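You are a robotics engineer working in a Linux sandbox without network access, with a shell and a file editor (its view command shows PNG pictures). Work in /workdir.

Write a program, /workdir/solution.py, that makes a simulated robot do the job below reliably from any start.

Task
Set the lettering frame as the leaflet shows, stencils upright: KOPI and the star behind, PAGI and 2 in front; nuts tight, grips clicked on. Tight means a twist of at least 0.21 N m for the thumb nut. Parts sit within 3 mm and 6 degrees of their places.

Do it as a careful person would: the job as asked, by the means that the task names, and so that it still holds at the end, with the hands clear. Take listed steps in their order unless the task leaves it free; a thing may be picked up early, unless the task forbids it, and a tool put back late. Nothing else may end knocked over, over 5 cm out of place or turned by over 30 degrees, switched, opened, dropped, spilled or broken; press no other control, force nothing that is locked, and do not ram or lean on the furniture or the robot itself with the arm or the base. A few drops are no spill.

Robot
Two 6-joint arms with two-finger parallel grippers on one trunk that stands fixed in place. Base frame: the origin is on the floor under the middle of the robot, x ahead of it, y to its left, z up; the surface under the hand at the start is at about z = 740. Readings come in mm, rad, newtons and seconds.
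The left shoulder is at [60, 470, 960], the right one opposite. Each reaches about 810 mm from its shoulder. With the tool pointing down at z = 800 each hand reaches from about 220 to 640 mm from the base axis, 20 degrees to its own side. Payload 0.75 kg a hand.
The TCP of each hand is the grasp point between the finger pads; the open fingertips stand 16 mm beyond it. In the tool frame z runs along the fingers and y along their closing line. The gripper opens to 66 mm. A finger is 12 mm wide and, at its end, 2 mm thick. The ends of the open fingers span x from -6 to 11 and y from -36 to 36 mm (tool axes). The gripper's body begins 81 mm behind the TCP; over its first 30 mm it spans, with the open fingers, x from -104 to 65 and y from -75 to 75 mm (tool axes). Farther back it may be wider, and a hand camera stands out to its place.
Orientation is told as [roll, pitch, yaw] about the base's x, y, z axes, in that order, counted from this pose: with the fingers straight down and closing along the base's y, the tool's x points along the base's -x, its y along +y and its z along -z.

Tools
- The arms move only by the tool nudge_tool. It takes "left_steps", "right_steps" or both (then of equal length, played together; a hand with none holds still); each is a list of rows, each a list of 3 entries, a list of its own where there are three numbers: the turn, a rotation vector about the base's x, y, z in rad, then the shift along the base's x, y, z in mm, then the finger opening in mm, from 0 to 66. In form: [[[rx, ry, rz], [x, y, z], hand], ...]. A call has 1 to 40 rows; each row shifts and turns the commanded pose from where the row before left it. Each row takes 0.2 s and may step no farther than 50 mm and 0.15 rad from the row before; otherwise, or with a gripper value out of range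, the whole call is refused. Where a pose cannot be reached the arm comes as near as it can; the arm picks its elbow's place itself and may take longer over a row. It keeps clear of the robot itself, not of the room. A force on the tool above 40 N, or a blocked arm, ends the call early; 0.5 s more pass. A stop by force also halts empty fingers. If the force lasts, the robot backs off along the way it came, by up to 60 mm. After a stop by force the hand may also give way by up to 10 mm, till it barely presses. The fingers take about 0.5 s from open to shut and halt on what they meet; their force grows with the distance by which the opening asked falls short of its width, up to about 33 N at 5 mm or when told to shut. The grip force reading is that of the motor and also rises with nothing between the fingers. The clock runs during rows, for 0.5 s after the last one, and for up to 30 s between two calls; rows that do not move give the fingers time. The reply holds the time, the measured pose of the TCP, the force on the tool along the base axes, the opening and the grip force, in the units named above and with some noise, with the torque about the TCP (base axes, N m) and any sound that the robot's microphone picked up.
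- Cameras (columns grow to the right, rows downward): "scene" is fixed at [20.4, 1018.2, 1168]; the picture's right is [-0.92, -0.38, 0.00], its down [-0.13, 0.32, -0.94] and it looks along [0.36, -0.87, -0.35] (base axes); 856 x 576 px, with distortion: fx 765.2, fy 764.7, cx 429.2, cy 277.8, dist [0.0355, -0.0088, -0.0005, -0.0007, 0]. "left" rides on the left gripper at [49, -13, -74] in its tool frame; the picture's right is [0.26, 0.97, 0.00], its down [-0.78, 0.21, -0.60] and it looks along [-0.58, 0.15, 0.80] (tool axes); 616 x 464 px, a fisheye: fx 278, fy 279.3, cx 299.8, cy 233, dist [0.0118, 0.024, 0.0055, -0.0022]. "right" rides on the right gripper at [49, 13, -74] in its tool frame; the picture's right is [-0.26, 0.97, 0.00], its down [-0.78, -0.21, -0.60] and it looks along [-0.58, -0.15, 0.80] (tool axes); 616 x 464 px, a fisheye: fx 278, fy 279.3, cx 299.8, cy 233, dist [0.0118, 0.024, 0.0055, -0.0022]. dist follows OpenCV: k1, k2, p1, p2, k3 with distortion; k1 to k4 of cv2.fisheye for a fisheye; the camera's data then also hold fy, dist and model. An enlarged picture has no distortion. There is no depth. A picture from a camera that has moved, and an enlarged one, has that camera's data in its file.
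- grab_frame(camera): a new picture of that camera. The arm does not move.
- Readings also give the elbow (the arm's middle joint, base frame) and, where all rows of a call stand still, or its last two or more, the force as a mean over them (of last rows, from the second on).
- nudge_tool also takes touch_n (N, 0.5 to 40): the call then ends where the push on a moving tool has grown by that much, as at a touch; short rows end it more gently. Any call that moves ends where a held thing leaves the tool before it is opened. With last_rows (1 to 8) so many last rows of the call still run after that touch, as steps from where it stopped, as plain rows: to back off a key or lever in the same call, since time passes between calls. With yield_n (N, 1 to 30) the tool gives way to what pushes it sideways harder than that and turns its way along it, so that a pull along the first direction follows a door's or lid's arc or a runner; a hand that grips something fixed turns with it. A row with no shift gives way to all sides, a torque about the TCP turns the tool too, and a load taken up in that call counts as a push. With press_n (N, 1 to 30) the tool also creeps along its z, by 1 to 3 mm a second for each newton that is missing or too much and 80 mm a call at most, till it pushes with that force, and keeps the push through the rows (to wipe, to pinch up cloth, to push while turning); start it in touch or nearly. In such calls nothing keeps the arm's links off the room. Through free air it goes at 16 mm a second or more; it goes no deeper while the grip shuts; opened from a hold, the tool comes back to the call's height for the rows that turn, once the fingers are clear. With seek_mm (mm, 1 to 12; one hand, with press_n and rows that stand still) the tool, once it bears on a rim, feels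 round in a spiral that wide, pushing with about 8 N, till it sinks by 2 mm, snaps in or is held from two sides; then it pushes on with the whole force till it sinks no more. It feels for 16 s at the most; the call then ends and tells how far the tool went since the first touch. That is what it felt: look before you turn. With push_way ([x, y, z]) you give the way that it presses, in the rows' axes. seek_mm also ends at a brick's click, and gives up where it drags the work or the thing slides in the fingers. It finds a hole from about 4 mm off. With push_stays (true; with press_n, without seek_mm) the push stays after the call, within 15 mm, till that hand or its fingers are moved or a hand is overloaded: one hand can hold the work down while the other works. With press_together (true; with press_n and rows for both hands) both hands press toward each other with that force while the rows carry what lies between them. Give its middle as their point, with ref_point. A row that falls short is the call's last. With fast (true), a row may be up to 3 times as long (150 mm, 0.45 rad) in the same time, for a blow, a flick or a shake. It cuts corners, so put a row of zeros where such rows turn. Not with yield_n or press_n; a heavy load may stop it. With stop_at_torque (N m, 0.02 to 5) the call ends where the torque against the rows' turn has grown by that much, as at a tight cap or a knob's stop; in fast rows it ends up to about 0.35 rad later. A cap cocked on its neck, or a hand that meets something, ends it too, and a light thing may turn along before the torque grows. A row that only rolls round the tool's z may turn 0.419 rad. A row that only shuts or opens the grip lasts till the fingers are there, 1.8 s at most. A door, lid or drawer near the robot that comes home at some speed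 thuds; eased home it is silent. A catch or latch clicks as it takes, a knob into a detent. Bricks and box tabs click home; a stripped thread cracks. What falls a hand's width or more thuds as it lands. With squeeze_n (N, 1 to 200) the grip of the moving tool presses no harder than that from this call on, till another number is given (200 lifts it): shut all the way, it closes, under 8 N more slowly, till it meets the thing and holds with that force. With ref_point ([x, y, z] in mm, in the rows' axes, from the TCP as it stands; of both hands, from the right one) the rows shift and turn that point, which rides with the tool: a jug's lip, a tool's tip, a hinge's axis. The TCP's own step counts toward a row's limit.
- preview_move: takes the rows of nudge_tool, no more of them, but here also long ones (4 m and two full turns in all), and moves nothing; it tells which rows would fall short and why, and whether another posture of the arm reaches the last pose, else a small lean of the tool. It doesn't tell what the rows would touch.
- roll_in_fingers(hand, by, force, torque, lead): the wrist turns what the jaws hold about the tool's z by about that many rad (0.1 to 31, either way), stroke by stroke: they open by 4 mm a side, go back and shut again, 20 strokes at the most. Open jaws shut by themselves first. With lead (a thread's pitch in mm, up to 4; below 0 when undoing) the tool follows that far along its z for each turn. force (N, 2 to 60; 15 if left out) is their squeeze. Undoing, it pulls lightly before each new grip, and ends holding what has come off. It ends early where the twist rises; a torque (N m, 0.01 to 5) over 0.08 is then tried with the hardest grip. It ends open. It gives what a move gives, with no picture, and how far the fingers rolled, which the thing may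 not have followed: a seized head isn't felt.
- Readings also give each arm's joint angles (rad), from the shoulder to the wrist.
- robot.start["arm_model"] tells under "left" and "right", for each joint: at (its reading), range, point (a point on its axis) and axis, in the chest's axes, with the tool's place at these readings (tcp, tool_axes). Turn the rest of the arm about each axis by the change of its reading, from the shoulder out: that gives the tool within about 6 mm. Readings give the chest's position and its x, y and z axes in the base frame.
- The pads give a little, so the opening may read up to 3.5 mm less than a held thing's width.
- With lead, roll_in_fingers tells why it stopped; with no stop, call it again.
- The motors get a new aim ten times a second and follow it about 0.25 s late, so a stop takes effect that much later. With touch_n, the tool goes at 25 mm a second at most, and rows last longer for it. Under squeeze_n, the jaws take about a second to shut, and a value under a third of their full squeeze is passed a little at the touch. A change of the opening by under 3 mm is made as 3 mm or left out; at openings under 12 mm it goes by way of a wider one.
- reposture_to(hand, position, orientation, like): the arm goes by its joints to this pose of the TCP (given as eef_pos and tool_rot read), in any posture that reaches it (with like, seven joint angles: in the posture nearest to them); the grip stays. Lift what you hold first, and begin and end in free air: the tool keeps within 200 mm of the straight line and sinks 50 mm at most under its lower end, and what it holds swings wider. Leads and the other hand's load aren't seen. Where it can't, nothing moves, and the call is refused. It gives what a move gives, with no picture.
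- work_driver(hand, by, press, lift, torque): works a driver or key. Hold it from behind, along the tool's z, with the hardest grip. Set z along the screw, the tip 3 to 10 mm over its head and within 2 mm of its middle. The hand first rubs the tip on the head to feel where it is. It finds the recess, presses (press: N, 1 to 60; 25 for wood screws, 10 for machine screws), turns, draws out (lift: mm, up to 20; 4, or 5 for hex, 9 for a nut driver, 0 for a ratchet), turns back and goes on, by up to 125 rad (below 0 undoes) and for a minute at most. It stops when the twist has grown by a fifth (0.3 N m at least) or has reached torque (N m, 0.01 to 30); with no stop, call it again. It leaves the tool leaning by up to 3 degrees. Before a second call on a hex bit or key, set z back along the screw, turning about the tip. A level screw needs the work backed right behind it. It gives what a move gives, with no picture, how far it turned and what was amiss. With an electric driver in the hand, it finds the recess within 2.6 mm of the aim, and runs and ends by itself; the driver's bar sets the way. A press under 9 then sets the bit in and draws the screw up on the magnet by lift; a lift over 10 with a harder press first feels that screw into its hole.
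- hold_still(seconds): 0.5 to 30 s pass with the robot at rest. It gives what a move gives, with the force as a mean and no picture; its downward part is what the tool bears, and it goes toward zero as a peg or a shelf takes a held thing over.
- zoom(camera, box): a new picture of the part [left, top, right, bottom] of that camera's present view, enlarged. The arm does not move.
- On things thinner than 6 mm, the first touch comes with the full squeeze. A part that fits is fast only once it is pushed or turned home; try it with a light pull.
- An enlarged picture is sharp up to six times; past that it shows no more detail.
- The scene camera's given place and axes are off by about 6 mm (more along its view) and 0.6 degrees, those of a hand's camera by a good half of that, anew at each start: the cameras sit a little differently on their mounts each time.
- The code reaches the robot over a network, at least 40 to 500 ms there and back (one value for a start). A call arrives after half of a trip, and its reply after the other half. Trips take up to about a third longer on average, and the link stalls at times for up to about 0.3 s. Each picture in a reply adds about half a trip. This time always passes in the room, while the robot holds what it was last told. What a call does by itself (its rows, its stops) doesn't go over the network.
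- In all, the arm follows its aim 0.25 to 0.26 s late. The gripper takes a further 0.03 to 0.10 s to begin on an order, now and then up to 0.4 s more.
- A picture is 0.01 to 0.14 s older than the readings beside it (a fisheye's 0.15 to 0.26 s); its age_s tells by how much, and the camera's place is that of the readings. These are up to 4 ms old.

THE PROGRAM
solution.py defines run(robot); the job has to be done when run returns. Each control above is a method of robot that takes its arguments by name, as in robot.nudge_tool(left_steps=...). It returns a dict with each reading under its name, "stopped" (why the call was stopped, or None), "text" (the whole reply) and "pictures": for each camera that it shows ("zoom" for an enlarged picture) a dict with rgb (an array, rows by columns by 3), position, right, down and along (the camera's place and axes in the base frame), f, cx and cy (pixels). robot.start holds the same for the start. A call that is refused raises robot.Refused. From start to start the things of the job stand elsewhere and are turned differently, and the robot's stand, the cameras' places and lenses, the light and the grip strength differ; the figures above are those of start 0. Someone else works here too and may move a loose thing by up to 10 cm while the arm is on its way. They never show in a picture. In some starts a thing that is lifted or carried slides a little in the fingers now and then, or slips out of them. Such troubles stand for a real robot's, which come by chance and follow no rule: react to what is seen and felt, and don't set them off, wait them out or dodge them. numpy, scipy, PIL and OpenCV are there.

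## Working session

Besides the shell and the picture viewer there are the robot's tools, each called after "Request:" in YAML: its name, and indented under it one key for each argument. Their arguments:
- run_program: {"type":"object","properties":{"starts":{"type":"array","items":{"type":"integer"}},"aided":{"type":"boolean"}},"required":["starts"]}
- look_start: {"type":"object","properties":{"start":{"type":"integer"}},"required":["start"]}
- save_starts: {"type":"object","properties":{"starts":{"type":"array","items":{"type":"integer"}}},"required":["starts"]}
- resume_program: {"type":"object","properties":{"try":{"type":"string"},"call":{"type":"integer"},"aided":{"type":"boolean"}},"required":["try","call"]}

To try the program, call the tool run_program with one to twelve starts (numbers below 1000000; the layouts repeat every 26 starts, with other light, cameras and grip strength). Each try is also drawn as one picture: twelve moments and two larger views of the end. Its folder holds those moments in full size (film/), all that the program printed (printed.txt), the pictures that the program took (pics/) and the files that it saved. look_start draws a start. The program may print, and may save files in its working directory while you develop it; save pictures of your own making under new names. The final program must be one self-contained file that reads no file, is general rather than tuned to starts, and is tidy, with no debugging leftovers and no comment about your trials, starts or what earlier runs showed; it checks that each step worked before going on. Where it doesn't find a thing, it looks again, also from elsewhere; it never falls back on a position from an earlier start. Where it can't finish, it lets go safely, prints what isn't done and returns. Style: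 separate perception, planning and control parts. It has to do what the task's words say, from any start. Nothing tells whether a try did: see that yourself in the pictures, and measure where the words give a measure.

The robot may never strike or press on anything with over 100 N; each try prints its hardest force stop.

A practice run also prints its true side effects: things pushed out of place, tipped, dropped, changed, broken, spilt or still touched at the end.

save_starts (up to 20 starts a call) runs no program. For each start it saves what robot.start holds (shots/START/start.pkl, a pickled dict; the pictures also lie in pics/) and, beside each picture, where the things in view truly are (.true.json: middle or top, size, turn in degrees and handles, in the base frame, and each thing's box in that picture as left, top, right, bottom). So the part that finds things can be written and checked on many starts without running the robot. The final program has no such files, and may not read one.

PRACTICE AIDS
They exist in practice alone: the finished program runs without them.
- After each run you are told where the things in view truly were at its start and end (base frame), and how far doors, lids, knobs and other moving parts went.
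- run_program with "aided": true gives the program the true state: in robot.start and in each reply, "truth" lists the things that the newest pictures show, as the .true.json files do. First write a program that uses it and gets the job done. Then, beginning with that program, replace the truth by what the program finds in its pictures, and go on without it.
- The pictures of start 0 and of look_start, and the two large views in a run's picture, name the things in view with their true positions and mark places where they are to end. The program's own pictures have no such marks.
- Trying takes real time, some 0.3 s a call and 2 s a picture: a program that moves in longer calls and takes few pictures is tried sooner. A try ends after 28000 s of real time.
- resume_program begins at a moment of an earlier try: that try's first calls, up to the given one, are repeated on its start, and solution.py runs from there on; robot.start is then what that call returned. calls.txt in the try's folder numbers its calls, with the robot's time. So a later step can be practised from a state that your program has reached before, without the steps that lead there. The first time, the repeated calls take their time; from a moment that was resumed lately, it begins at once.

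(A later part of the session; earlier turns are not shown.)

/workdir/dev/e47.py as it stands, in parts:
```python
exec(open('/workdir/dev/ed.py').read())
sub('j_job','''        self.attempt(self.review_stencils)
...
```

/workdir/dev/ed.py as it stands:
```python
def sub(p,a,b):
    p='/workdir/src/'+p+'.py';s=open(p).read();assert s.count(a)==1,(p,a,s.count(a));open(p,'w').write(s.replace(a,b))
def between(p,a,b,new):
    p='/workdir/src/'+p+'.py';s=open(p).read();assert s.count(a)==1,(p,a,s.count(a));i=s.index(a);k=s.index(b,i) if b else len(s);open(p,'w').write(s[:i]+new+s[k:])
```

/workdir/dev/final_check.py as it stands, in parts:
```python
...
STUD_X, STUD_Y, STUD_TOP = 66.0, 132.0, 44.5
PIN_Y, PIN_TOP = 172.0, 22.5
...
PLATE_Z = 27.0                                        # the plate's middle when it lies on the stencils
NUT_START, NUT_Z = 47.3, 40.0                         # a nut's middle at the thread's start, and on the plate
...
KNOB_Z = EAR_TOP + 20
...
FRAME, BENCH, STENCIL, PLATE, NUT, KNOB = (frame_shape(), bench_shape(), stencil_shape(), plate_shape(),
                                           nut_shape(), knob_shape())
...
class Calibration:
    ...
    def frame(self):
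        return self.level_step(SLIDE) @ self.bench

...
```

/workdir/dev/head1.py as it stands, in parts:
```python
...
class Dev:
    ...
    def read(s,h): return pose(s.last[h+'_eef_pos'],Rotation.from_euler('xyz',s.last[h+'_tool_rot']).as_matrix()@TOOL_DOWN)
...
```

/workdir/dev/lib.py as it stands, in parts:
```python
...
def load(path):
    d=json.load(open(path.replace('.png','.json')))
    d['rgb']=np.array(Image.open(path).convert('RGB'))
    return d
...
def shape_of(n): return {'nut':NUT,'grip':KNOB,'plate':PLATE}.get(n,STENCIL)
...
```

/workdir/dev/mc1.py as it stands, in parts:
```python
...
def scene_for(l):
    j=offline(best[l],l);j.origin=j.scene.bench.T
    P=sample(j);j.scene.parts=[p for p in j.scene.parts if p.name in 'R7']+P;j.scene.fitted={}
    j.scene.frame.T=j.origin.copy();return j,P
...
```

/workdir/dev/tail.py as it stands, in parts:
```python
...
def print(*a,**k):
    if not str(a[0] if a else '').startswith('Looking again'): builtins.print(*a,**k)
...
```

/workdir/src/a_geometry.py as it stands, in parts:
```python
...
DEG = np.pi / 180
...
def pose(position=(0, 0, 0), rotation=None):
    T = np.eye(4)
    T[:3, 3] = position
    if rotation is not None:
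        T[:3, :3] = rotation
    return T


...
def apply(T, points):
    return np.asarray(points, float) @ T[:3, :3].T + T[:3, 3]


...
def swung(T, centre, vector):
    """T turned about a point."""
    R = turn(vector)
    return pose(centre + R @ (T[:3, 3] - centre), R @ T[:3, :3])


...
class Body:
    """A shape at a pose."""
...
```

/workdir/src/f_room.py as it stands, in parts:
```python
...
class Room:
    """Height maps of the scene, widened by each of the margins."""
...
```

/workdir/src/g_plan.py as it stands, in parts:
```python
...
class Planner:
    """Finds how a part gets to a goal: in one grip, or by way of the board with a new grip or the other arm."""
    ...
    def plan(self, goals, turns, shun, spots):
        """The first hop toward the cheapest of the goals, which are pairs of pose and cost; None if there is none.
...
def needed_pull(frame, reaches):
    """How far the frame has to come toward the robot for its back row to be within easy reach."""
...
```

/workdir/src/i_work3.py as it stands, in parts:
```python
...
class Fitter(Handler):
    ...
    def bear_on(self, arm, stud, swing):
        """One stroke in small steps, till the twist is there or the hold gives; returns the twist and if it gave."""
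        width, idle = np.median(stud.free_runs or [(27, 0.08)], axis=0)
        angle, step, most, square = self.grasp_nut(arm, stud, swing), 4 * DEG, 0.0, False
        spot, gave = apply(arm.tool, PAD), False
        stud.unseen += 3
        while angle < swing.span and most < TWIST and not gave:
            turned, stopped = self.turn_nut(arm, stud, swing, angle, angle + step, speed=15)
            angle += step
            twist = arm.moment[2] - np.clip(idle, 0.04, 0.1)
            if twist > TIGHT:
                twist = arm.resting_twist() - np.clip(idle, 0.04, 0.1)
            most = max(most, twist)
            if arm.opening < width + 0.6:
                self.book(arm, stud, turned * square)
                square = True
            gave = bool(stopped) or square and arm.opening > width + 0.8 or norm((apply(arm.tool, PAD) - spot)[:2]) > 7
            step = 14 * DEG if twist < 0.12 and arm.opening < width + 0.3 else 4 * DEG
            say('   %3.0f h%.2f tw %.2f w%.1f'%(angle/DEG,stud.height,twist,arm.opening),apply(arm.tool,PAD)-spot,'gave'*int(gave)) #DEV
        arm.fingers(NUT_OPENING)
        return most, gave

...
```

View /workdir/dev/a.png

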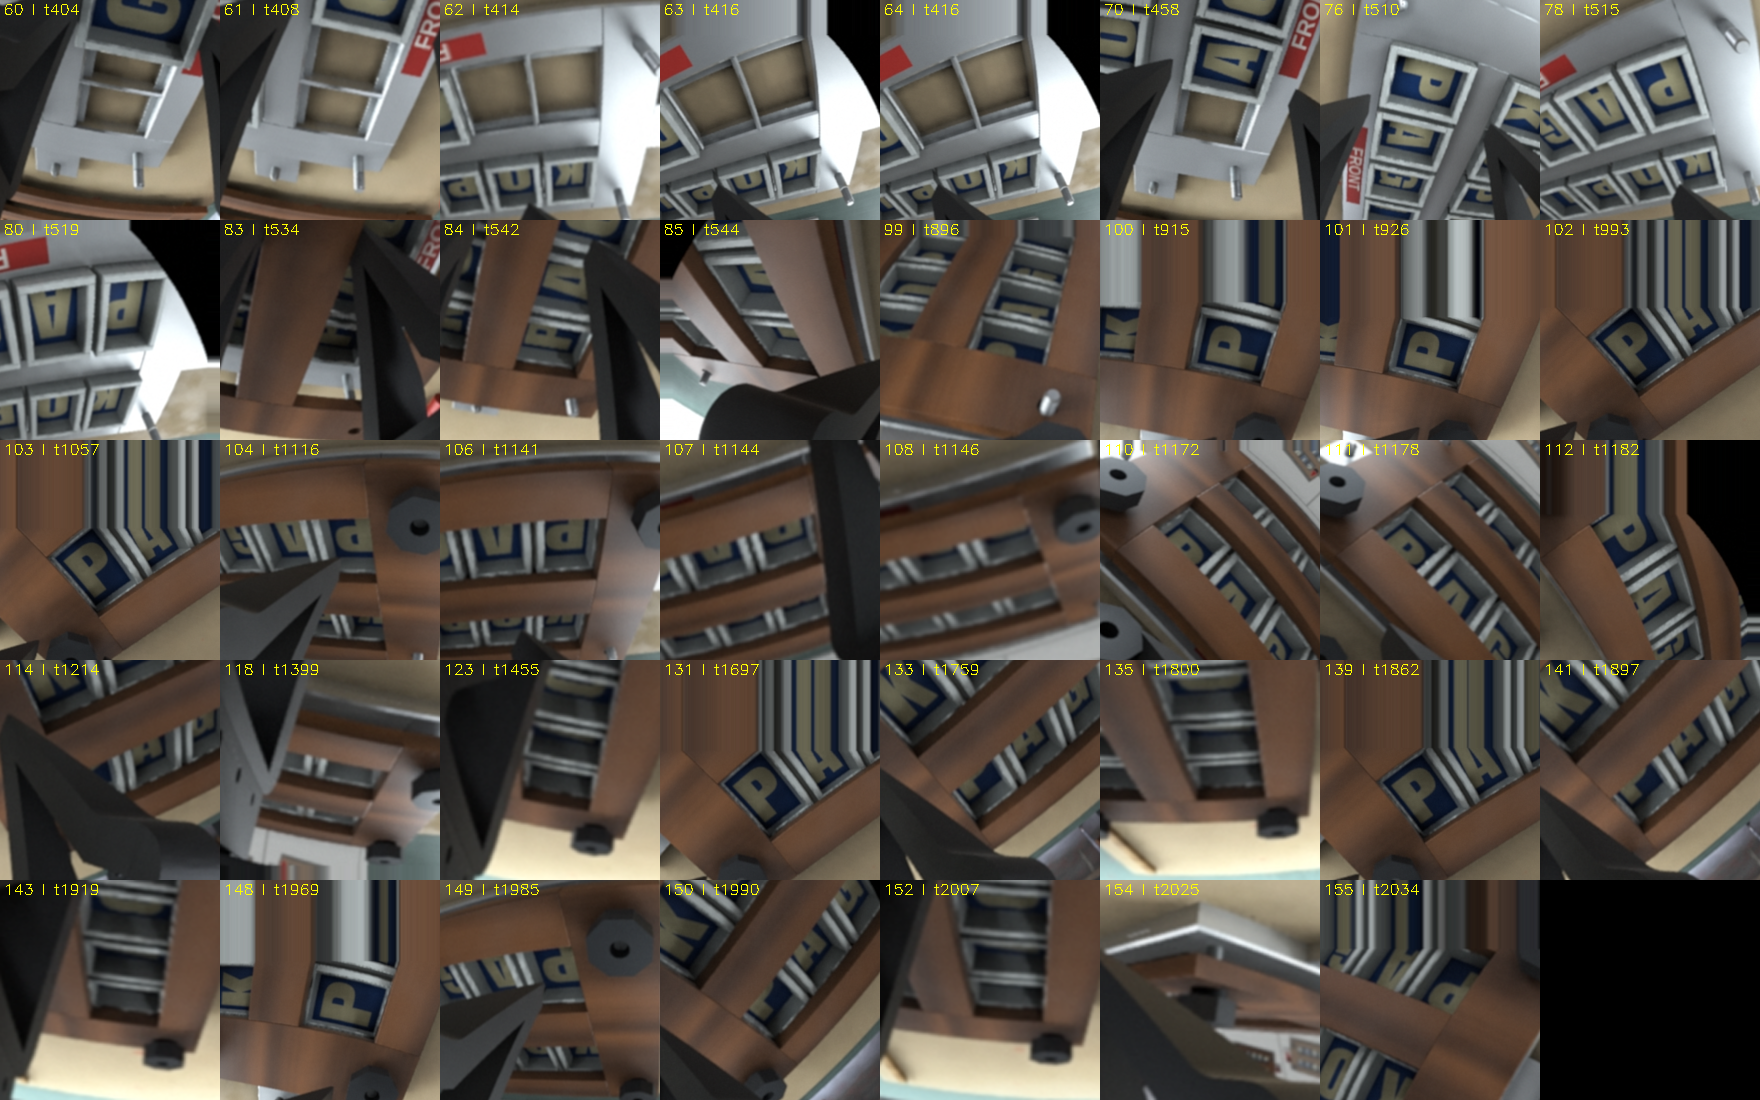

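```bash
cd /workdir && grep -B22 -A14 "does not go over" runs/049_start90/said.txt | cut -c1-170
```

```text
CHECKPOINT s5 t 762.1
pick nut [347.9  30.1 748.2] right 27.5 [ 0 37  0] skew 0 cost 5.7 last True t 762.1
  seen 0.7 [-0.6  0.   0.4] view 87
  miss [-0.   0.1  0.4] opening 26.7 grip force 32.9
  lifted [ 0.5  1.1 26.6]
  swivels [45.1 30.9 35.3  3.5 16.4 16.   6.9]
  grip 0.45 [-1.4  0.1  1.8] [ 0.4 -2.8  0.2] view 88 True 0.72 123
  post 0.62 [-0.4 -0.4  0. ]
  tap [-4.1  3.6] [-4.2  3.2  8.3] [-1.4  5.7 -1.1] [-8.2 -6.2  7.1]
  tap [1. 1.] [-0.3 -0.7  8.7] [ 2.2  0.2 -1.2] [-0.8 -0.7  8.2]
  tap [0.8 1.5] [-2.2 -0.2  8.7] [ 0.4  2.1 -1.8] [-5.6 -5.   6.9]
  SURPRISE [ 1.9  0.2 14.1  0.8 -0.8 -0.5]
  BLOCKED? 1 [ 0.3  1.1 12.9] [10.   7.7 -3.1]
  tap [0.5 0.2] [-1.3 -0.7  9.8] [ 1.6 -0.1 -1.1] [ 0.7 -0.1  7.2]
  tap [0.  0.5] [-1.7 -1.  10.9] [-2.   0.7 -1.2] [-7.2 -6.4  9. ]
  tap [2. 2.] [-0.5  1.2  9.2] [ 1.8  1.4 -1.2] [-3.8 -2.9  7.7]
  tap [0.  0.2] [-1.7 -0.8 10.5] [ 0.7  0.2 -1.3] [-1.  -0.6  8.1]
  tap [2.2 3. ] [1.  1.4 9.8] [ 0.6  2.6 -1.5] [-9.4 -8.1  8.4]
  tap [3.  2.5] [1.9 1.4 9.8] [ 4.3  1.1 -1.2] [-2.  -1.9  7.5]
  tap [2.5 3. ] [ 1.  2. 10.] [ 2.   1.9 -1.3] [-6.2 -5.8  9.9]
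  tap [-0.5 -0.5] [-2.2 -1.4  9.7] [ 1.   0.1 -1.2] [ 0.3 -0.6  6.6]
  tap [-0.5 -0.8] [-2.4 -2.7  8.4] [ 0.3  0.4 -1.4] [-1.3 -1.4  7.7]
TROUBLE set_nut the nut does not go over its stud t 862.6
pick nut [ 585.6 -106.6  762. ] right 27.5 [90 38 -3] skew 0 cost 5.7 last True t 878.0
  seen 0.71 [ 1.  -0.9 -1.1] view 90
  miss [-0.2  1.4  0.4] opening 27.1 grip force 33.3
  lifted [ 1.4  0.2 26. ]
  swivels [40.7 29.2 22.8  5.3 14.5  8.9 12.2]
  grip 0.41 [0. 0. 0.] [0. 0. 0.] view 91 True 0.68 117
  post 0.63 [-0.8 -0.6  0. ]
  tap [-4.   3.8] [-3.5  3.3  7.5] [-2.4  4.6 -1.7] [-4.8 -4.4  9.2]
  tap [1.8 1.5] [ 1.2 -0.   8.8] [ 3.8  1.7 -1.7] [-6.7 -6.   7.2]
  tap [1.5 1.5] [0.2 0.7 9. ] [ 2.   1.5 -1.8] [-3.7 -3.7  8.2]
  tap [0.8 1.5] [-1.2  0.9  9.3] [ 1.4  1.8 -1.9] [-3.9 -4.   7.5]
  tap [1.  0.2] [-1.1 -0.4  8.9] [ 0.  -1.6 -5.9] [-3.4 -3.1  6.4]
  nut turned [-0.3  1.  -0.5] [-6.4 -7.4  4.5] felt [-0.8 -1.3  0.5]
swing right 35 45
--
  stroke   0  46 w26.7 h40.36 miss [ 0.4 -0.6  0.7] felt [-2.6 -0.7] F [-8.8 -9.8  8. ] Mz 0.00 t 1343.8
  sighted [61.2 56.4] [-1.  -0.1  0.3 -0.  -0.3  0.7] change [-1.1 -1.4  0. ] view 104 True slide [-66.3  -6.    0. ]
  stroke   1  44 w26.7 h40.20 miss [-0.5 -0.6 -0.2] felt [-1.6  0.2] F [-7.7 -8.4  5.1] Mz 0.09 t 1354.5
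  nut seen [75.  50.7 72.9 51.4  8.1 17.1] [-0.7 -0.2  0.5  0.5 -0.8  0.9] view 105 slide [-66.8  -6.3  -0.4]
pick nut [431.9 270.  760.4] left 27.5 [-1  0  0] skew 0 cost 3.8 last True t 1359.0
  seen 0.71 [-0.3 -0.3  0.6] view 106
  miss [-1.2  0.8 -1.5] opening 26.7 grip force 33.4
  lifted [ 1.4 -1.2 26.9]
  grip 0.71 [-0.4 -0.1 -0.8] [-0.  -2.1 -0.1] view 107 True 0.8 136
  post 0.72 [-0.4  1.2  0. ]
  tap [0.1 5.5] [0.1 5.7 9.4] [0.6 5.2 0.2] [-3.8  2.7 17.5]
  tap [0. 0.] [-0.4  1.1  9.4] [-0.5  1.5  0.4] [-6.   4.9 20.1]
  tap [ 0.  -0.5] [-0.3  0.2  7.3] [ 0.3  0.1 -0. ] [-2.7  1.8 20.6]
  tap [-0.8 -1. ] [-1.4 -0.8  8.9] [-0.7 -0.5 -0.1] [-5.6  3.1 21.9]
  tap [ 1.  -1.2] [ 1.  -0.8  9.1] [ 0.2  0.4 -0.1] [-6.1  4.7 19.3]
  tap [ 1.  -1.5] [ 0.5 -2.   7.7] [ 0.6 -1.9 -0.2] [-2.7  2.7 21.1]
  tap [2.  0.2] [0.8 0.1 7.4] [ 2.6 -0.9 -0.2] [-2.7  1.6 20.6]
  tap [-2.2  0. ] [-2.2  0.1 10.1] [-1.8 -0.4 -0.5] [-3.8  2.  19.6]
  tap [1.8 1.2] [1.7 0.7 8.9] [ 2.8  1.1 -0.2] [-3.8  2.4 21.2]
  tap [1. 2.] [1.  1.5 9. ] [ 0.3  2.5 -0.4] [-5.2  4.1 19.8]
  tap [-1.2 -2.2] [-1.3 -2.2  9.7] [-0.1 -3.6 -0.3] [-3.5  1.5 17.8]
  tap [-2.5  1.2] [-3.3  0.8  9.2] [-2.9  1.6 -0.4] [-4.   3.  19.1]
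TROUBLE set_nut the nut does not go over its stud t 1450.6
pick nut [477.3 328.8 761.2] left 27.5 [-2  2  0] skew 0 cost 3.0 last True t 1461.3
  seen 0.66 [0.1 0.3 0.2] view 109
  miss [-1.1  0.2 -1.3] opening 26.7 grip force 33.4
  lifted [ 1.6  0.4 26.3]
  grip 0.75 [ 0.2 -0.1 -0.4] [ 0.2  1.  -0.5] view 110 True 0.83 142
  post 0.72 [-0.8  1.6  0. ]
  tap [-0.   5.5] [ 0.5  5.1 10. ] [0.7 4.9 0. ] [-5.9  4.4 20.2]
  tap [0. 0.] [ 0.5 -0.1  9.4] [-0.1 -0.5 -3.8] [-3.6  2.6 14.5]
  nut turned [-0.1  0.5 -0.3] [ 2.8 -1.4 10.7] felt [-0.9  1.1  1.5]
swing left 0 180
  sighted [80.4 57.1] [-0.3  1.1  0.7  0.1 -0.   0.6] change [-0.5  1.3  0. ] view 111 True slide [-69.1  -9.5   0.6]
  stroke  14 166 w26.7 h46.57 miss [-0.1 -1.1 -2. ] felt [-0.4  1.3] F [ 5.  -4.5  4.7] Mz 0.09 t 1506.5
  stroke  -0 180 w26.7 h45.94 miss [-0.1 -0.4  0.5] felt [-0.9  1.3] F [-1.  -0.3  6. ] Mz 0.08 t 1523.0
  stroke  -1 180 w26.7 h45.32 miss [ 0.1 -0.7 -2.1] felt [-1.2  1.3] F [ 5.2 -4.   3.6] Mz 0.06 t 1540.2
```

```bash
cd /workdir && grep -B12 -A8 "stopped:" runs/049_start86/said.txt | cut -c1-260; echo; grep -B3 -A14 "no grip reaches t 2310" runs/049_start103/said.txt | cut -c1-200; head -4 runs/049_start103/said.txt | tail -2 | cut -c1-250
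```

```text
  stroke   0 135 w26.9 h40.20 miss [-0.1  0.6  0.8] felt [1.3 0.9] F [-5.8 -8.4  4.6] Mz 0.02 t 1587.8
  nut seen [76.9 51.4 77.3 52.9 25.6 25.7] [-0.7 -0.5  1.5  0.  -0.1 -1. ] view 115 slide [-26.2   7.8   2.5]
DONE the nuts
CHECKPOINT s6 t 1592.9
swing right 35 90
  sighted [84.9 83.4] [-0.1 -0.6  0.3  0.7 -0.1 -0.2] change [-0.5  0.   0. ] view 116 True slide [-26.3   8.1   2.7]
    18 h40.19 tw 0.02 w26.9 [ 0.1 -0.1  0.2] 
    32 h40.14 tw -0.03 w26.9 [0.4 0.  0.2] 
    46 h40.09 tw -0.07 w26.9 [ 0.4 -0.2  0.2] 
    60 h40.04 tw -0.06 w26.9 [-0.4 -0.5 -0.2] 
    74 h39.99 tw -0.01 w26.9 [-0.3 -0.5 -0.3] 
    88 h39.94 tw 0.01 w26.9 [-0.3 -0.2 -0.4] 
  stopped: stopped in row 6 (right hand): the force on the tool passed its limit at 40 N (the readings are from after the stop); the commanded pose is now the measured one
   102 h39.90 tw -0.12 w26.9 [-5.1 -0.4 10.4] gave
  sighted [85.5 82.3] [-0.2 -0.7  0.4  0.7 -0.2  2. ] change [-0.6 -1.2  0. ] view 118 True slide [-29.6   6.1   1.3]
    13 h39.89 tw 0.06 w26.9 [ 0.1 -0.1  0. ] 
    27 h39.84 tw -0.06 w26.9 [-0.2 -0.1  0. ] 
    41 h39.80 tw 0.07 w26.9 [-0.5 -0.1 -0. ] 
    55 h39.75 tw 0.02 w26.9 [-0.3  0.4 -0.4] 
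    69 h39.70 tw 0.15 w26.9 [-0.3  0.6 -0.8] 
    73 h39.69 tw 0.30 w27.1 [-0.1  0.8 -1. ] 

   press 13 z5.8 [-0.  -0.1] [ 7.  -0.1 16.1] 26.4
   ['heard: snap'] t 2307.1
   press 15 z4.6 [-0.7 -0.4] [ 4.3 -0.4 17.1] 26.4
TROUBLE set_grip no grip reaches t 2310.8
TROUBLE set_grip no grip reaches t 2313.9
TROUBLE set_grip no grip reaches t 2315.8
  gone grip [428.  347.5 765.7] 0.39
  found [('grip', [406, 349, 766], 80)] of ['grip']
pick grip [405.7 349.2 766. ] left 27.5 [78 51  0] skew 0 cost 7.4 last True t 2357.6
  seen 0.72 [-0.4 -1.   0.1] view 183
  miss [ 0.7 -0.9  0.8] opening 26.7 grip force 27.9
  lifted [ 1.1 -0.9 27.6]
  grip 0.71 [-0.3  0.2 -0.4] [ 0.1 -0.2 -0.8] view 184 True 0.95 92
  post 0.51 [-0.4  0.   0. ]
  pin [0. 0.] [0.5 0.3 6.9] [ 0.4  0.3 -4.1] [-0.7  0.6 -9.6] [-3.6  5.1  3.6]
   press 3 z5.3 [-0.5  0.3] [ 2.4 -3.7 10.1] 26.7
   press 4 z5.2 [-0.7  0.1] [ 4.5 -5.2 10.9] 26.7
   press 6 z5.3 [-0.4 -0.2] [ 7.1 -7.4  9.5] 26.7
  found [('grip', [402, 82, 766], 81), ('grip', [428, 347, 766], 81)] of ['grip', 'grip']
  found [('nut', [394, 195, 760], 0), ('nut', [338, 290, 752], 40), ('nut', [336, 82, 752], 33), ('nut', [376, 147, 760], 0)] of ['nut', 'nut', 'nut', 'nut']
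```

```bash
cd /workdir && cat dev/al.py; cat src/h_arm.py; cat src/e_kinematics.py
```

```text
exec(open('/workdir/dev/lib.py').read())
run=sorted(_g.glob(f'/workdir/runs/{sys.argv[1]}*'))[-1];L=pickle.load(open(run+'/log.pkl','rb'))['A']
st=pickle.load(open('/workdir/shots/0/start.pkl','rb'));cal,sc,si=rig0(st)
np.set_printoptions(precision=1)
for e in L:
    if float(sys.argv[2])<=e['t']<=float(sys.argv[3]):
        ch=cal.chains[e['side']]
        print('%.1f'%e['t'],e['side'][0],e['n'],e['reading'][:3,3],angs(e['reading']),'lag',gap(e['aim'],e['reading'])*[1,1,1,57,57,57],'q',np.array2string(ch.solve(e['reading']),precision=2),'sp %.0f'%ch.spare_reach(e['reading'],np.zeros(6)),'F',e['force'],e['opening'],e.get('err',np.zeros(3))[:3],e['stopped'] or '')


# =====================================================================================
# Control: the arms
# =====================================================================================

OPEN, SHUT = 66.0, 1.5                                            # empty fingers shut to less than this
JOINT_STIFFNESS = np.array([75, 265, 235, 58, 125, 9]) * 1e3      # N mm / rad
JOINT_JITTER = np.array([2, 3.5, 5.5, 2.4, 4.5, 3.2]) * 1e-3
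PICTURE_AGE = 0.3                                                 # s, at the most


class Trouble(Exception):
    """A step did not work."""


class OutOfReach(Trouble):
    """No hand gets to where a step needs it."""


class Link:
    """The calls to the robot, and its newest readings."""

    def __init__(self, robot):
        self.robot, self.readings, self.snaps = robot, robot.start, 0

    def call(self, name, **arguments):
        try:
            self.readings = getattr(self.robot, name)(**arguments)
        except self.robot.Refused as refusal:
            raise Trouble(f"the robot refused a call ({refusal})") from refusal
        sounds = [line for line in self.readings["text"].splitlines() if line.startswith("heard")]
        self.snaps += any("snap" in line or "click" in line for line in sounds)
        if sounds: say('  ',sounds,'t',self.readings['time']) #DEV
        return self.readings

    def pose(self, side):
        angles = Rotation.from_euler("xyz", self.readings[side + "_tool_rot"])
        return pose(self.readings[side + "_eef_pos"], angles.as_matrix() @ TOOL_DOWN)

    def picture(self, side):
        """A picture of a hand at rest; since pictures lag behind the readings, it has to have rested that long."""
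        time.sleep(PICTURE_AGE)
        return self.robot.grab_frame(camera=side)["pictures"][side]

    def zoom(self, side, pixels):
        """An enlarged picture of the square around these pixels."""
        low, high = pixels.min(0), pixels.max(0)
        half = np.clip((high - low).max() / 2, 50, 200)
        middle = np.clip((low + high) / 2, half, np.array([615, 463]) - half)
        corners = np.r_[middle - half, middle + half].astype(int).tolist()
        return self.robot.zoom(camera=side, box=corners)["pictures"]["zoom"]


class Lag:
    """Learns how far the tool's reading trails its aim.

    The parts are an offset between the aim and the robot's own command (6), each joint's friction against
    its last turn (6) and the sag under the weight of the arm and of the hand (7).
    """

    def __init__(self, chain, reading):
        self.chain, self.way = chain, np.zeros(6)
        self.state = np.r_[0, 0, -7, turn_vector(TOOL_DOWN.T @ reading[:3, :3]),
                           np.array([2.2, 16.4, 6.5, 2.8, 3.9, 3, 3, 16, -22, 2, 0, 14, 2.7]) * 1e-3]
        self.covariance = np.diag(np.r_[3, 3, 4, np.array([10, 10, 5, 1, 4, 2, 1, 1.5, 1, 5, 5, 6, 3, 2, 4, 2]) * 1e-3] ** 2)

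    def slopes(self, q):
        tool, jacobian = self.chain.forward(q)
        wrist = (carried_over(tool[:3, :3] @ self.chain.wrist_in_tool) @ jacobian)[2] / 500
        upper = np.eye(6)[1] * np.sin(q[1] + self.chain.shoulder_zero)
        joints = np.c_[np.diag(self.way), np.diag(wrist)[:, 1:3], upper, np.diag(jacobian[2] / 200 - 2.5 * wrist)[:, 1:5]]
        return np.c_[block_diag(np.eye(3), tool[:3, :3]), jacobian @ joints], jacobian

    def expect(self, q, step=0):
        """The lag at these joint angles, reached by this step."""
        self.way = np.clip(self.way + step / 0.004, -1, 1)
        return self.slopes(q)[0] @ self.state

    def forget(self, shift, angle):
        self.covariance[:6, :6] += np.linalg.inv(spread(shift, angle))

    def learn(self, q, lag):
        self.forget(0.15, 0.0005)
        slopes, jacobian = self.slopes(q)
        noise = jacobian * JOINT_JITTER ** 2 @ jacobian.T + np.linalg.inv(spread(0.2, 0.0005))
        surprise = lag - slopes @ self.state
        if surprise @ np.linalg.solve(slopes @ self.covariance @ slopes.T + noise, surprise) > 45:
            say('  SURPRISE',surprise*[1,1,1,57,57,57]) #DEV
            self.forget(norm(surprise[:3]) + 0.1, norm(surprise[3:]) + 0.001)
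        gain = self.covariance @ slopes.T @ np.linalg.inv(slopes @ self.covariance @ slopes.T + noise)
        self.state += gain @ surprise
        self.covariance -= gain @ slopes @ self.covariance


def paced(poses, shift, angle):
    """Poses along a path, evenly spaced and no farther apart than this, easing in and out."""
    steps = [gap(b, a) for a, b in zip(poses, poses[1:])]
    marks = np.r_[0, np.cumsum([max(norm(s[:3]) / shift, norm(s[3:]) / angle, 1e-6) for s in steps])]
    count = int(marks[-1]) + 1
    weights = np.r_[0.5, np.ones(count - 1), 0.5] if count > 2 else np.ones(count)
    spaced = []
    for mark in np.cumsum(weights) / weights.sum() * marks[-1]:
        k = min(np.searchsorted(marks, mark), len(steps)) - 1
        spaced.append(moved(poses[k], steps[k] * min((mark - marks[k]) / (marks[k + 1] - marks[k]), 1)))
    return spaced


class Arm:
    """Moves one hand to true poses; its joints are soft, so it aims past them by what it trails."""

    def __init__(self, link, calibration, side):
        self.link, self.calibration, self.side = link, calibration, side
        self.chain, self.aim, self.asked = calibration.chains[side], link.pose(side), OPEN
        self.lag = Lag(self.chain, self.aim)
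        self.load, self.grip, self.width = None, None, 0    # the part held, the tool's pose in its axes, its width
        self.source = None                                  # the tool's pose where it took that part

    @property
    def reading(self):
        return self.link.pose(self.side)

    @property
    def joints(self):
        return self.chain.solve(self.reading)

    @property
    def tool(self):
        return self.calibration.tool(self.side, self.reading)

    @property
    def opening(self):
        return self.link.readings[self.side + "_opening"]

    @property
    def force(self):
        return np.array(self.link.readings[self.side + "_contact_force"])

    @property
    def moment(self):
        return np.array(self.link.readings[self.side + "_moment"])

    def yielding(self, q, lever):
        """The tool's step for each newton that pushes it down at this lever from the TCP."""
        jacobian = self.chain.forward(q)[1]
        return -jacobian @ ((carried_over(lever) @ jacobian)[2] / JOINT_STIFFNESS)

    def resting_twist(self):
        """The torque about the vertical once the arm has come to rest."""
        return np.mean([self.link.call("hold_still", seconds=0.5)[self.side + "_moment"][2] for _ in range(2)])

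    def send(self, aims, openings, **options):
        """Plays the aims as rows; returns why the robot stopped early, or None."""
        rows = []
        for aim, opening in zip(aims, openings):
            step = gap(aim, self.aim)
            count = int(max(norm(step[:3]) / 49, norm(step[3:]) / 0.148)) + 1
            rows += [[(step[3:] / count).tolist(), (step[:3] / count).tolist(), float(opening)]] * count
            self.aim, self.asked = aim, opening
        for first in range(0, len(rows), 40):
            stopped = self.link.call("nudge_tool", **{self.side + "_steps": rows[first:first + 40]}, **options)["stopped"]
            ALOG.append(dict(q=np.array(self.link.readings[self.side+'_joint angles'])[self.chain.used],side=self.side,aim=self.aim,reading=self.reading,way=self.lag.way.copy(),state=self.lag.state.copy(),force=self.force,moment=self.moment,opening=self.opening,stopped=stopped,t=self.link.readings['time'],n=len(rows),load=self.load is not None,learn=False)) #DEV
            if np.abs(ALOG[-1]['q']-self.joints).max()>.3: say('  POSTURE',ALOG[-1]['q'],self.joints) #DEV
            if stopped:
                say('  stopped:',stopped[:200]) #DEV
                self.lose_aim()
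                return stopped
        return None

    def lose_aim(self):
        """After the robot has changed its command by itself."""
        self.aim = moved(self.reading, self.lag.expect(self.joints))
        self.lag.forget(8, 0.03)

    def aims(self, tools, push=0.0):
        """What to command so that the tool goes through these poses, its pads bearing down with this force."""
        aims, before = [], self.joints
        for tool in tools:
            reading = self.calibration.reading(self.side, tool)
            q = self.chain.solve(reading)
            aims.append(moved(reading, self.lag.expect(q, q - before) + push * self.yielding(q, tool[:3, :3] @ PAD)))
            before = q
        return aims

    def follow(self, tools, opening=None, speed=40, free=True, push=0.0, start=None, **options):
        """Goes through the poses; free tells that the hand will touch nothing."""
        path = [self.tool if start is None else start] + list(tools)
        aims = self.aims(paced(path, speed, min(speed / 250, 0.14)), push)
        stopped = self.send(aims, [self.asked if opening is None else opening] * len(aims), **options)
        miss = gap(self.tool, tools[-1])
        if not stopped and (norm(miss[3:]) > 12 * DEG or free and norm(miss[:3]) > 25):
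            say('  FELL SHORT',miss*[1,1,1,57,57,57]) #DEV
            self.lose_aim()
            return "fell short"
        if free and not stopped:
            self.lag.learn(self.joints, gap(self.aim, self.reading))
            ALOG[-1]['learn']=True;ALOG[-1]['err']=gap(self.tool,tools[-1]) #DEV
        return stopped

    def settle(self, tool, side=1.0, height=2.0, angle=1.0 * DEG, tries=8):
        """Goes to a pose close by and corrects itself till it is this near; returns why it was stopped, or None."""
        wide_misses = 0
        for attempt in range(tries):
            miss = gap(self.tool, tool)
            if max(norm(miss[:2]) / side, abs(miss[2]) / height, norm(miss[3:]) / angle) < 1 + 0.1 * attempt:
                break
            if attempt > 1 and norm(miss[:3]) > 7:
                self.lag.forget(8, 0.03)
                wide_misses += 1
                say('  BLOCKED?',wide_misses,miss[:3],self.force) #DEV
                if wide_misses > 2 or self.force @ unit(miss[:3]) > 5:
                    return "blocked"
            stopped = self.follow([tool], speed=12)
            if stopped:
                return stopped
        return None

    def drag(self, tool):
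        """Goes level to a pose against the friction of what the hand holds, aiming past it by what it falls short."""
        start, end = self.tool, tool
        for _ in range(4):
            stopped = self.follow([end], speed=6, free=False, start=start)
            miss = gap(tool, self.tool) * (1, 1, 0, 0, 0, 1)
            say('  dragged',miss*[1,1,1,57,57,57],self.force,self.opening) #DEV
            start, end = end, moved(end, miss)
            if stopped or norm(miss[:2]) < 4 or norm(gap(end, tool)[:2]) > 45:
                break
        self.follow([self.tool], free=False)

    def press(self, point, force, floor):
        """Bears down at a point, step by step up to this force, till a snap is heard or the tool sinks to the floor."""
        start, snaps, offset = self.tool, self.link.snaps, np.zeros(6)
        give = self.yielding(self.joints, point - start[:3, 3])
        for push in np.arange(3, force, min(3 / abs(give[2]), 2)):
            stopped = self.send(self.aims([moved(start, give * push + offset)]), [self.asked])
            say('   press %.0f z%.1f'%(push,self.tool[2,3]-floor),gap(start,self.tool)[:2],self.force,self.opening) #DEV
            if stopped or self.link.snaps > snaps or self.tool[2, 3] < floor:
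                break
            offset[:2] += gap(start, self.tool)[:2] / 2
        self.follow([self.tool], free=False)

    def fingers(self, opening, **options):
        return self.send([self.aim], [opening], **options)
ALOG=[] #DEV


# =====================================================================================
# Planning: kinematics
# =====================================================================================

TOOL_DOWN = np.diag([-1.0, 1.0, -1.0])


def tool_axes(yaw, tilt=0.0, lean=0.0):
    """Fingers down and closing along heading(yaw + 90 deg), then tilted about the closing line.

    A positive tilt swings the fingertips toward heading(yaw) and lowers the camera's side;
    lean then swings them sideways, toward heading(yaw + 90 deg).
    """
    return turn(Z * yaw) @ turn(X * lean) @ turn(-Y * tilt) @ TOOL_DOWN


def tool_angles(T):
    """Yaw, tilt and lean of a tool's pose."""
    yaw, lean, tilt = Rotation.from_matrix(T[:3, :3] @ TOOL_DOWN).as_euler("ZXY")
    return np.array([yaw, -tilt, lean])


class Kinematics:
    """One arm's chain: waist, shoulder, elbow and a roll-pitch-roll wrist."""

    def __init__(self, model, chest):
        used = [i for i, (low, high) in enumerate(model["range"]) if high > low]
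        self.used = used
        self.rest = np.array(model["at"])[used]
        self.limits = np.array(model["range"])[used]
        self.points = np.array(model["point"])[used] + chest
        self.axes = unit(np.array(model["axis"])[used])
        u, _, v = np.linalg.svd(np.array(model["tool_axes"]).T)
        self.rest_tool = pose(np.array(model["tcp"]) + chest, u @ v)
        self.shoulder, elbow, wrist = self.points[1], self.points[2], self.points[4]
        self.upper, self.fore = norm(elbow - self.shoulder), norm(wrist - elbow)
        self.wrist_in_tool = apply(inverse(self.rest_tool), wrist)
        rise = np.arccos((elbow - self.shoulder)[2] / self.upper)
        self.shoulder_zero = rise - self.rest[1]
        self.elbow_zero = np.arccos((wrist - elbow)[2] / self.fore) - rise - self.rest[2]
        self.waist_zero = np.arctan2(*(wrist - self.shoulder)[1::-1]) - self.axes[0, 2] * self.rest[0]

    def forward(self, q):
        """The tool's pose, and the Jacobian of its shift and turn."""
        T, axes, points = np.eye(4), [], []
        for axis, point, angle in zip(self.axes, self.points, np.asarray(q) - self.rest):
            axes.append(T[:3, :3] @ axis)
            points.append(apply(T, point))
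            T = T @ swung(np.eye(4), point, axis * angle)
        T = T @ self.rest_tool
        return T, np.c_[np.cross(axes, T[:3, 3] - np.array(points)), axes].T

    def wrist(self, T):
        """From the shoulder to the wrist, for one tool pose or an array of them."""
        return T[..., :3, :3] @ self.wrist_in_tool + T[..., :3, 3] - self.shoulder

    def azimuth(self, T):
        offset = self.wrist(T)
        return np.arctan2(offset[..., 1], offset[..., 0])

    def spare_reach(self, T, errors):
        """How much farther out, level, the wrist could go from this pose, given the joints' errors."""
        x, y, z = np.moveaxis(self.wrist(T), -1, 0)
        lowest = self.limits[1, 1] + errors[1] + self.shoulder_zero
        bend = self.limits[2, 0] + errors[2] + self.elbow_zero
        longest = norm((self.upper + self.fore * np.cos(bend), self.fore * np.sin(bend)))
        drop = self.upper * np.cos(lowest) - z
        farthest = np.where(drop > -self.fore * np.cos(lowest + bend),
                            self.upper * np.sin(lowest) + np.sqrt(np.maximum(self.fore ** 2 - drop ** 2, 0)),
                            np.sqrt(np.maximum(longest ** 2 - z ** 2, 0)))
        return farthest - np.hypot(x, y)

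    def solve(self, T):
        """Joint angles, elbow up and wrist bent down, for a pose within reach (or an array of poses)."""
        offset, azimuth = self.wrist(T), self.azimuth(T)
        span = np.linalg.norm(offset, axis=-1)
        bend = np.arccos(np.clip((span ** 2 - self.upper ** 2 - self.fore ** 2) / (2 * self.upper * self.fore), -1, 1))
        rise = (np.arccos(offset[..., 2] / span)
                - np.arctan2(self.fore * np.sin(bend), self.upper + self.fore * np.cos(bend)))
        cos, sin, slope = np.cos(azimuth)[..., None], np.sin(azimuth)[..., None], (rise + bend)[..., None]
        # The tool's axes, as seen from the forearm.
        outward, across = cos * T[..., 0, :3] + sin * T[..., 1, :3], cos * T[..., 1, :3] - sin * T[..., 0, :3]
        along = np.sin(slope) * outward + np.cos(slope) * T[..., 2, :3]
        under = np.cos(slope) * outward - np.sin(slope) * T[..., 2, :3]
        hand = np.sign(self.axes[0, 2])
        return np.stack([hand * wrap(azimuth - self.waist_zero), rise - self.shoulder_zero, bend - self.elbow_zero,
                         hand * np.arctan2(across[..., 2], under[..., 2]), np.arccos(np.clip(along[..., 2], -1, 1)),
                         hand * np.arctan2(along[..., 1], -along[..., 0])], -1)

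    def spare_turn(self, q):
        """About how far the tool can turn till a joint of the wrist is at its limit, or the wrist is stretched."""
        twist, pitch, roll = np.moveaxis(q[..., 3:], -1, 0)
        return np.minimum.reduce([1.75 - np.abs(twist), self.limits[4, 1] - pitch, pitch - 0.2,
                                  (self.limits[5, 1] - np.abs(roll)) * np.sin(pitch)])

    def winding(self, q):
        """Roughly the tool's yaw at these joint angles, counted on beyond half a turn."""
        return self.waist_zero + np.sign(self.axes[0, 2]) * (q[0] - q[5])
```

```bash
cd /workdir && python3 dev/al.py 049_start86 1605 1625 | cut -c1-230; python3 - <<'E'
import pickle
st=pickle.load(open('/workdir/shots/0/start.pkl','rb'));print(st['arm_model']['right']['range'])
E
```

```text
1606.6 r 6 [544.  -17.3 812.5] [36 37  5] lag [-2.7  1.7 12.5  0.2 -0.7 -0.2] q [ 0.75  0.89  1.13 -0.01  0.46  0.16] sp 60 F [ 5.5  4.5 -1.8] 26.9 [0. 0. 0.] 
1608.5 r 6 [540.3 -15.4 810. ] [23 36  6] lag [-3.6  0.3 -4.6 -0.5  0.2  0. ] q [ 0.81  0.91  1.09 -0.32  0.54  0.67] sp 54 F [-9.5 -9.5  7.8] 26.9 [0. 0. 0.] 
1610.4 r 6 [538.6 -13.6 807.3] [ 9 35  6] lag [-3.6  0.3 -3.8 -0.2  0.6  0.1] q [ 0.85  0.97  0.98 -0.49  0.71  1.02] sp 40 F [-7.4 -8.6  6.3] 26.9 [0. 0. 0.] 
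1612.3 r 6 [538.3 -11.8 805.2] [-5 34  6] lag [-3.8  0.2 -3.2  0.1  0.5 -0.1] q [ 0.89  1.07  0.77 -0.54  0.94  1.24] sp 19 F [-8.  -9.6  5.1] 26.9 [0. 0. 0.] 
1614.6 r 6 [534.3 -11.  815. ] [-16  32   5] lag [  0.5   1.6 -13.9  -0.2   0.   -2.2] q [ 0.91  1.18  0.51 -0.53  1.19  1.35] sp 3 F [-2.5 -3.5 -5.6] 26.9 [0. 0. 0.] stopped in row 6 (right hand): the force on the tool passed its
1615.7 r 1 [535.6 -11.4 815.7] [-15  33   5] lag [-4.   2.4  3.2  1.   0.7 -0.1] q [ 0.91  1.18  0.51 -0.54  1.18  1.35] sp 3 F [-0.5 -0.9  0.9] 38.9 [0. 0. 0.] 
1616.5 r 1 [537.8  -8.4 846.3] [-15  34   6] lag [-2.6  2.  20.8  2.1 -0.1 -0.3] q [ 0.91  1.16  0.45 -0.53  1.23  1.31] sp 4 F [ 0.5  1.1 -3.7] 38.9 [2.3 2.6 5.4] 
1619.3 r 9 [548.3 -20.9 844.8] [43 33  4] lag [-3.1  1.6 16.5  0.2 -1.  -0.3] q [ 0.72  0.88  1.01  0.12  0.68 -0.08] sp 48 F [10.   8.8 -3.2] 66.0 [ 1.9 -1.9  0. ] 
1621.9 r 5 [543.  -23.9 832.3] [70 38  3] lag [-3.3  1.  -1.2 -1.  -0.8 -0.6] q [ 0.63  0.92  1.01  0.59  0.75 -0.92] sp 46 F [-5.5 -3.8  1.7] 38.9 [-0.8 -1.3 -0.7] 
1623.7 r 2 [542.9 -23.8 813.7] [72 38  2] lag [-1.   0.9 -1.2 -0.7 -1.1 -0.8] q [ 0.63  0.96  1.    0.61  0.74 -0.97] sp 43 F [-7.5 -4.5  2.5] 38.9 [-0.8  0.2  0.9] 
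1624.8 r 1 [543.4 -23.8 813.9] [72 38  2] lag [-1.5  0.9 -1.4 -0.8 -1.  -0.8] q [ 0.63  0.96  1.    0.61  0.74 -0.98] sp 43 F [-8.5 -6.7  3.3] 26.9 [0. 0. 0.] 
[[-3.05433, 3.05433], [-1.81514, 1.22173], [0.0, 0.0], [0.03491, 3.10669], [-3.05433, 3.05433], [-1.8326, 2.19911], [-3.05433, 3.05433]]
```

```bash
cd /workdir && cat > dev/e48.py <<'E'
exec(open('/workdir/dev/ed.py').read())
sub('i_work3','''            step = 14 * DEG if twist < 0.12 and arm.opening < width + 0.3 else 4 * DEG
''','''            runs_free = twist < 0.12 and arm.opening < width + 0.3
            step = np.clip(runs_free * (swing.span - angle), 4 * DEG, 14 * DEG)
''')
E
python3 dev/e48.py; cat > dev/mc2.py <<'E'
import sys;A=sys.argv
src=open('/workdir/dev/mc1.py').read().split("if __name__")[0];exec(src)
t0=time.time()
for k in range(N):
    l=list(best)[rng.integers(len(best))];j,P=scene_for(l)
    j.scene.parts=[p for p in j.scene.parts if p not in P]
    pull=needed_pull(j.origin,j.reaches);F=j.origin@pose((-pull,0,0));j.scene.frame.T=F
    name=('nut','grip')[k%2]
    R=[T for l_,n,T in rows if n==name and -180<T[0,3] and T[1,3]>-300];T=R[rng.integers(len(R))].copy()
    T=swung(T,T[:3,3],Z*rng.uniform(0,7));T[1,3]=rng.uniform(-170,170);g=rng.uniform(0,25)
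    T[0,3]+=-90-g-apply(T,shape_of(name).corners)[:,0].max()
    p=Body(shape_of(name),F@T,name)
    goal=[(F@pose((-STUD_X,STUD_Y,NUT_START+25)),0)] if name=='nut' else [(F@pose((0,PIN_Y,KNOB_Z)),0)]
    out=[]
    for stage in (0,1):
        if stage:
            j.scene.parts+=[Body(PLATE,F@pose((0,0,PLATE_Z)),'plate')]+[Body(NUT,F@pose((s.x,s.y,NUT_Z)),'nut') for s in j.studs if name=='grip' or (s.x,s.y)!=(-STUD_X,STUD_Y)]
        PL=Planner(p,Room(j.scene),j.reaches);h=PL.plan(goal,(0,),[],24) or PL.plan(goal,(0,),[],90)
        out.append(h and round(h.cost,1))
    print(name,'gap %.0f'%g,'layout',l,T[:3,3].round(),T[:3,2],out,flush=True)
E
(OMP_NUM_THREADS=1 python3 dev/mc2.py 1 50 > dev/r1.txt 2>&1 & OMP_NUM_THREADS=1 python3 dev/mc2.py 2 50 > dev/r2.txt 2>&1; wait); cat dev/r1.txt dev/r2.txt | sort -k1,1 -k3,3n | grep None;  cat dev/r1.txt dev/r2.txt | sort -k1,1 -k3,3n | awk '{printf "%s%s:%s%s ", substr($1,1,1),$3,$(NF-1),$NF}' | sed 's/np.float64//g'
```

```text
grip gap 0 layout 12 [-108.  -80.   13.] [ 0.29 -0.95  0.14] [np.float64(12.6), None]
grip gap 2 layout 14 [-111.  -48.   13.] [ 0.38 -0.92  0.13] [np.float64(12.9), None]
grip gap 3 layout 17 [-112.   78.   13.] [0.53 0.84 0.14] [np.float64(9.5), None]
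g0:[(12.6),None] g1:[(7.2),(7.2)] g2:[(12.9),None] g2:[(11.7),(12.1)] g3:[(8.2),(8.2)] g3:[(9.5),None] g3:[(9.6),(9.6)] g3:[(8.7),(8.7)] g4:[(7.7),(7.7)] g4:[(8.0),(12.0)] g4:[(3.4),(3.5)] g5:[(9.4),(9.4)] g5:[(7.3),(7.3)] g6:[(7.7),(11.8)] g6:[(9.2),(13.2)] g6:[(10.2),(13.1)] g8:[(6.2),(6.2)] g9:[(3.0),(3.0)] g9:[(8.8),(11.7)] g10:[(7.6),(7.6)] g10:[(7.2),(7.2)] g10:[(10.2),(10.6)] g11:[(8.6),(13.0)] g11:[(7.2),(7.2)] g12:[(8.9),(11.2)] g12:[(7.0),(10.3)] g12:[(8.9),(10.8)] g14:[(7.3),(7.3)] g15:[(9.2),(10.4)] g16:[(8.6),(10.9)] g16:[(7.5),(7.5)] g16:[(3.0),(3.0)] g16:[(10.9),(10.9)] g17:[(7.9),(10.1)] g17:[(9.8),(12.2)] g18:[(7.5),(10.0)] g18:[(7.5),(8.0)] g19:[(8.1),(10.0)] g19:[(8.5),(8.5)] g19:[(8.3),(8.3)] g19:[(9.2),(9.5)] g19:[(8.1),(8.1)] g21:[(7.2),(7.2)] g21:[(8.0),(10.1)] g21:[(10.2),(11.7)] g23:[(7.0),(7.0)] g23:[(9.3),(9.3)] g24:[(9.7),(9.8)] g25:[(7.6),(7.6)] g25:[(10.2),(10.2)] n0:[(3.8),(4.3)] n0:[(3.3),(3.4)] n1:[(3.1),(3.5)] n3:[(3.0),(3.1)] n3:[(3.0),(3.7)] n4:[(3.1),(3.1)] n5:[(3.1),(3.1)] n6:[(3.2),(3.3)] n6:[(3.0),(3.0)] n7:[(3.0),(3.0)] n7:[(3.0),(3.0)] n7:[(3.0),(3.0)] n8:[(3.0),(3.0)] n9:[(3.2),(3.2)] n9:[(3.0),(3.0)] n9:[(3.0),(3.0)] n11:[(3.0),(3.2)] n11:[(3.0),(3.0)] n11:[(3.0),(3.0)] n12:[(3.0),(3.0)] n12:[(3.3),(3.3)] n13:[(3.0),(3.0)] n13:[(3.1),(3.1)] n13:[(3.0),(3.0)] n13:[(3.0),(3.0)] n14:[(3.0),(3.0)] n15:[(3.0),(3.1)] n15:[(3.0),(3.0)] n15:[(3.0),(3.0)] n15:[(3.0),(3.0)] n15:[(3.0),(3.0)] n16:[(3.0),(3.0)] n16:[(3.0),(3.0)] n16:[(3.0),(3.0)] n16:[(3.0),(3.0)] n17:[(3.1),(3.2)] n18:[(3.0),(3.0)] n18:[(3.0),(3.0)] n19:[(3.2),(3.2)] n19:[(3.0),(3.0)] n20:[(3.0),(3.0)] n22:[(3.0),(3.0)] n22:[(3.0),(3.0)] n22:[(3.0),(3.0)] n22:[(3.0),(3.0)] n22:[(3.0),(3.0)] n23:[(3.2),(3.2)] n23:[(3.0),(3.1)] n24:[(3.0),(3.0)] n24:[(3.0),(3.0)] 
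```

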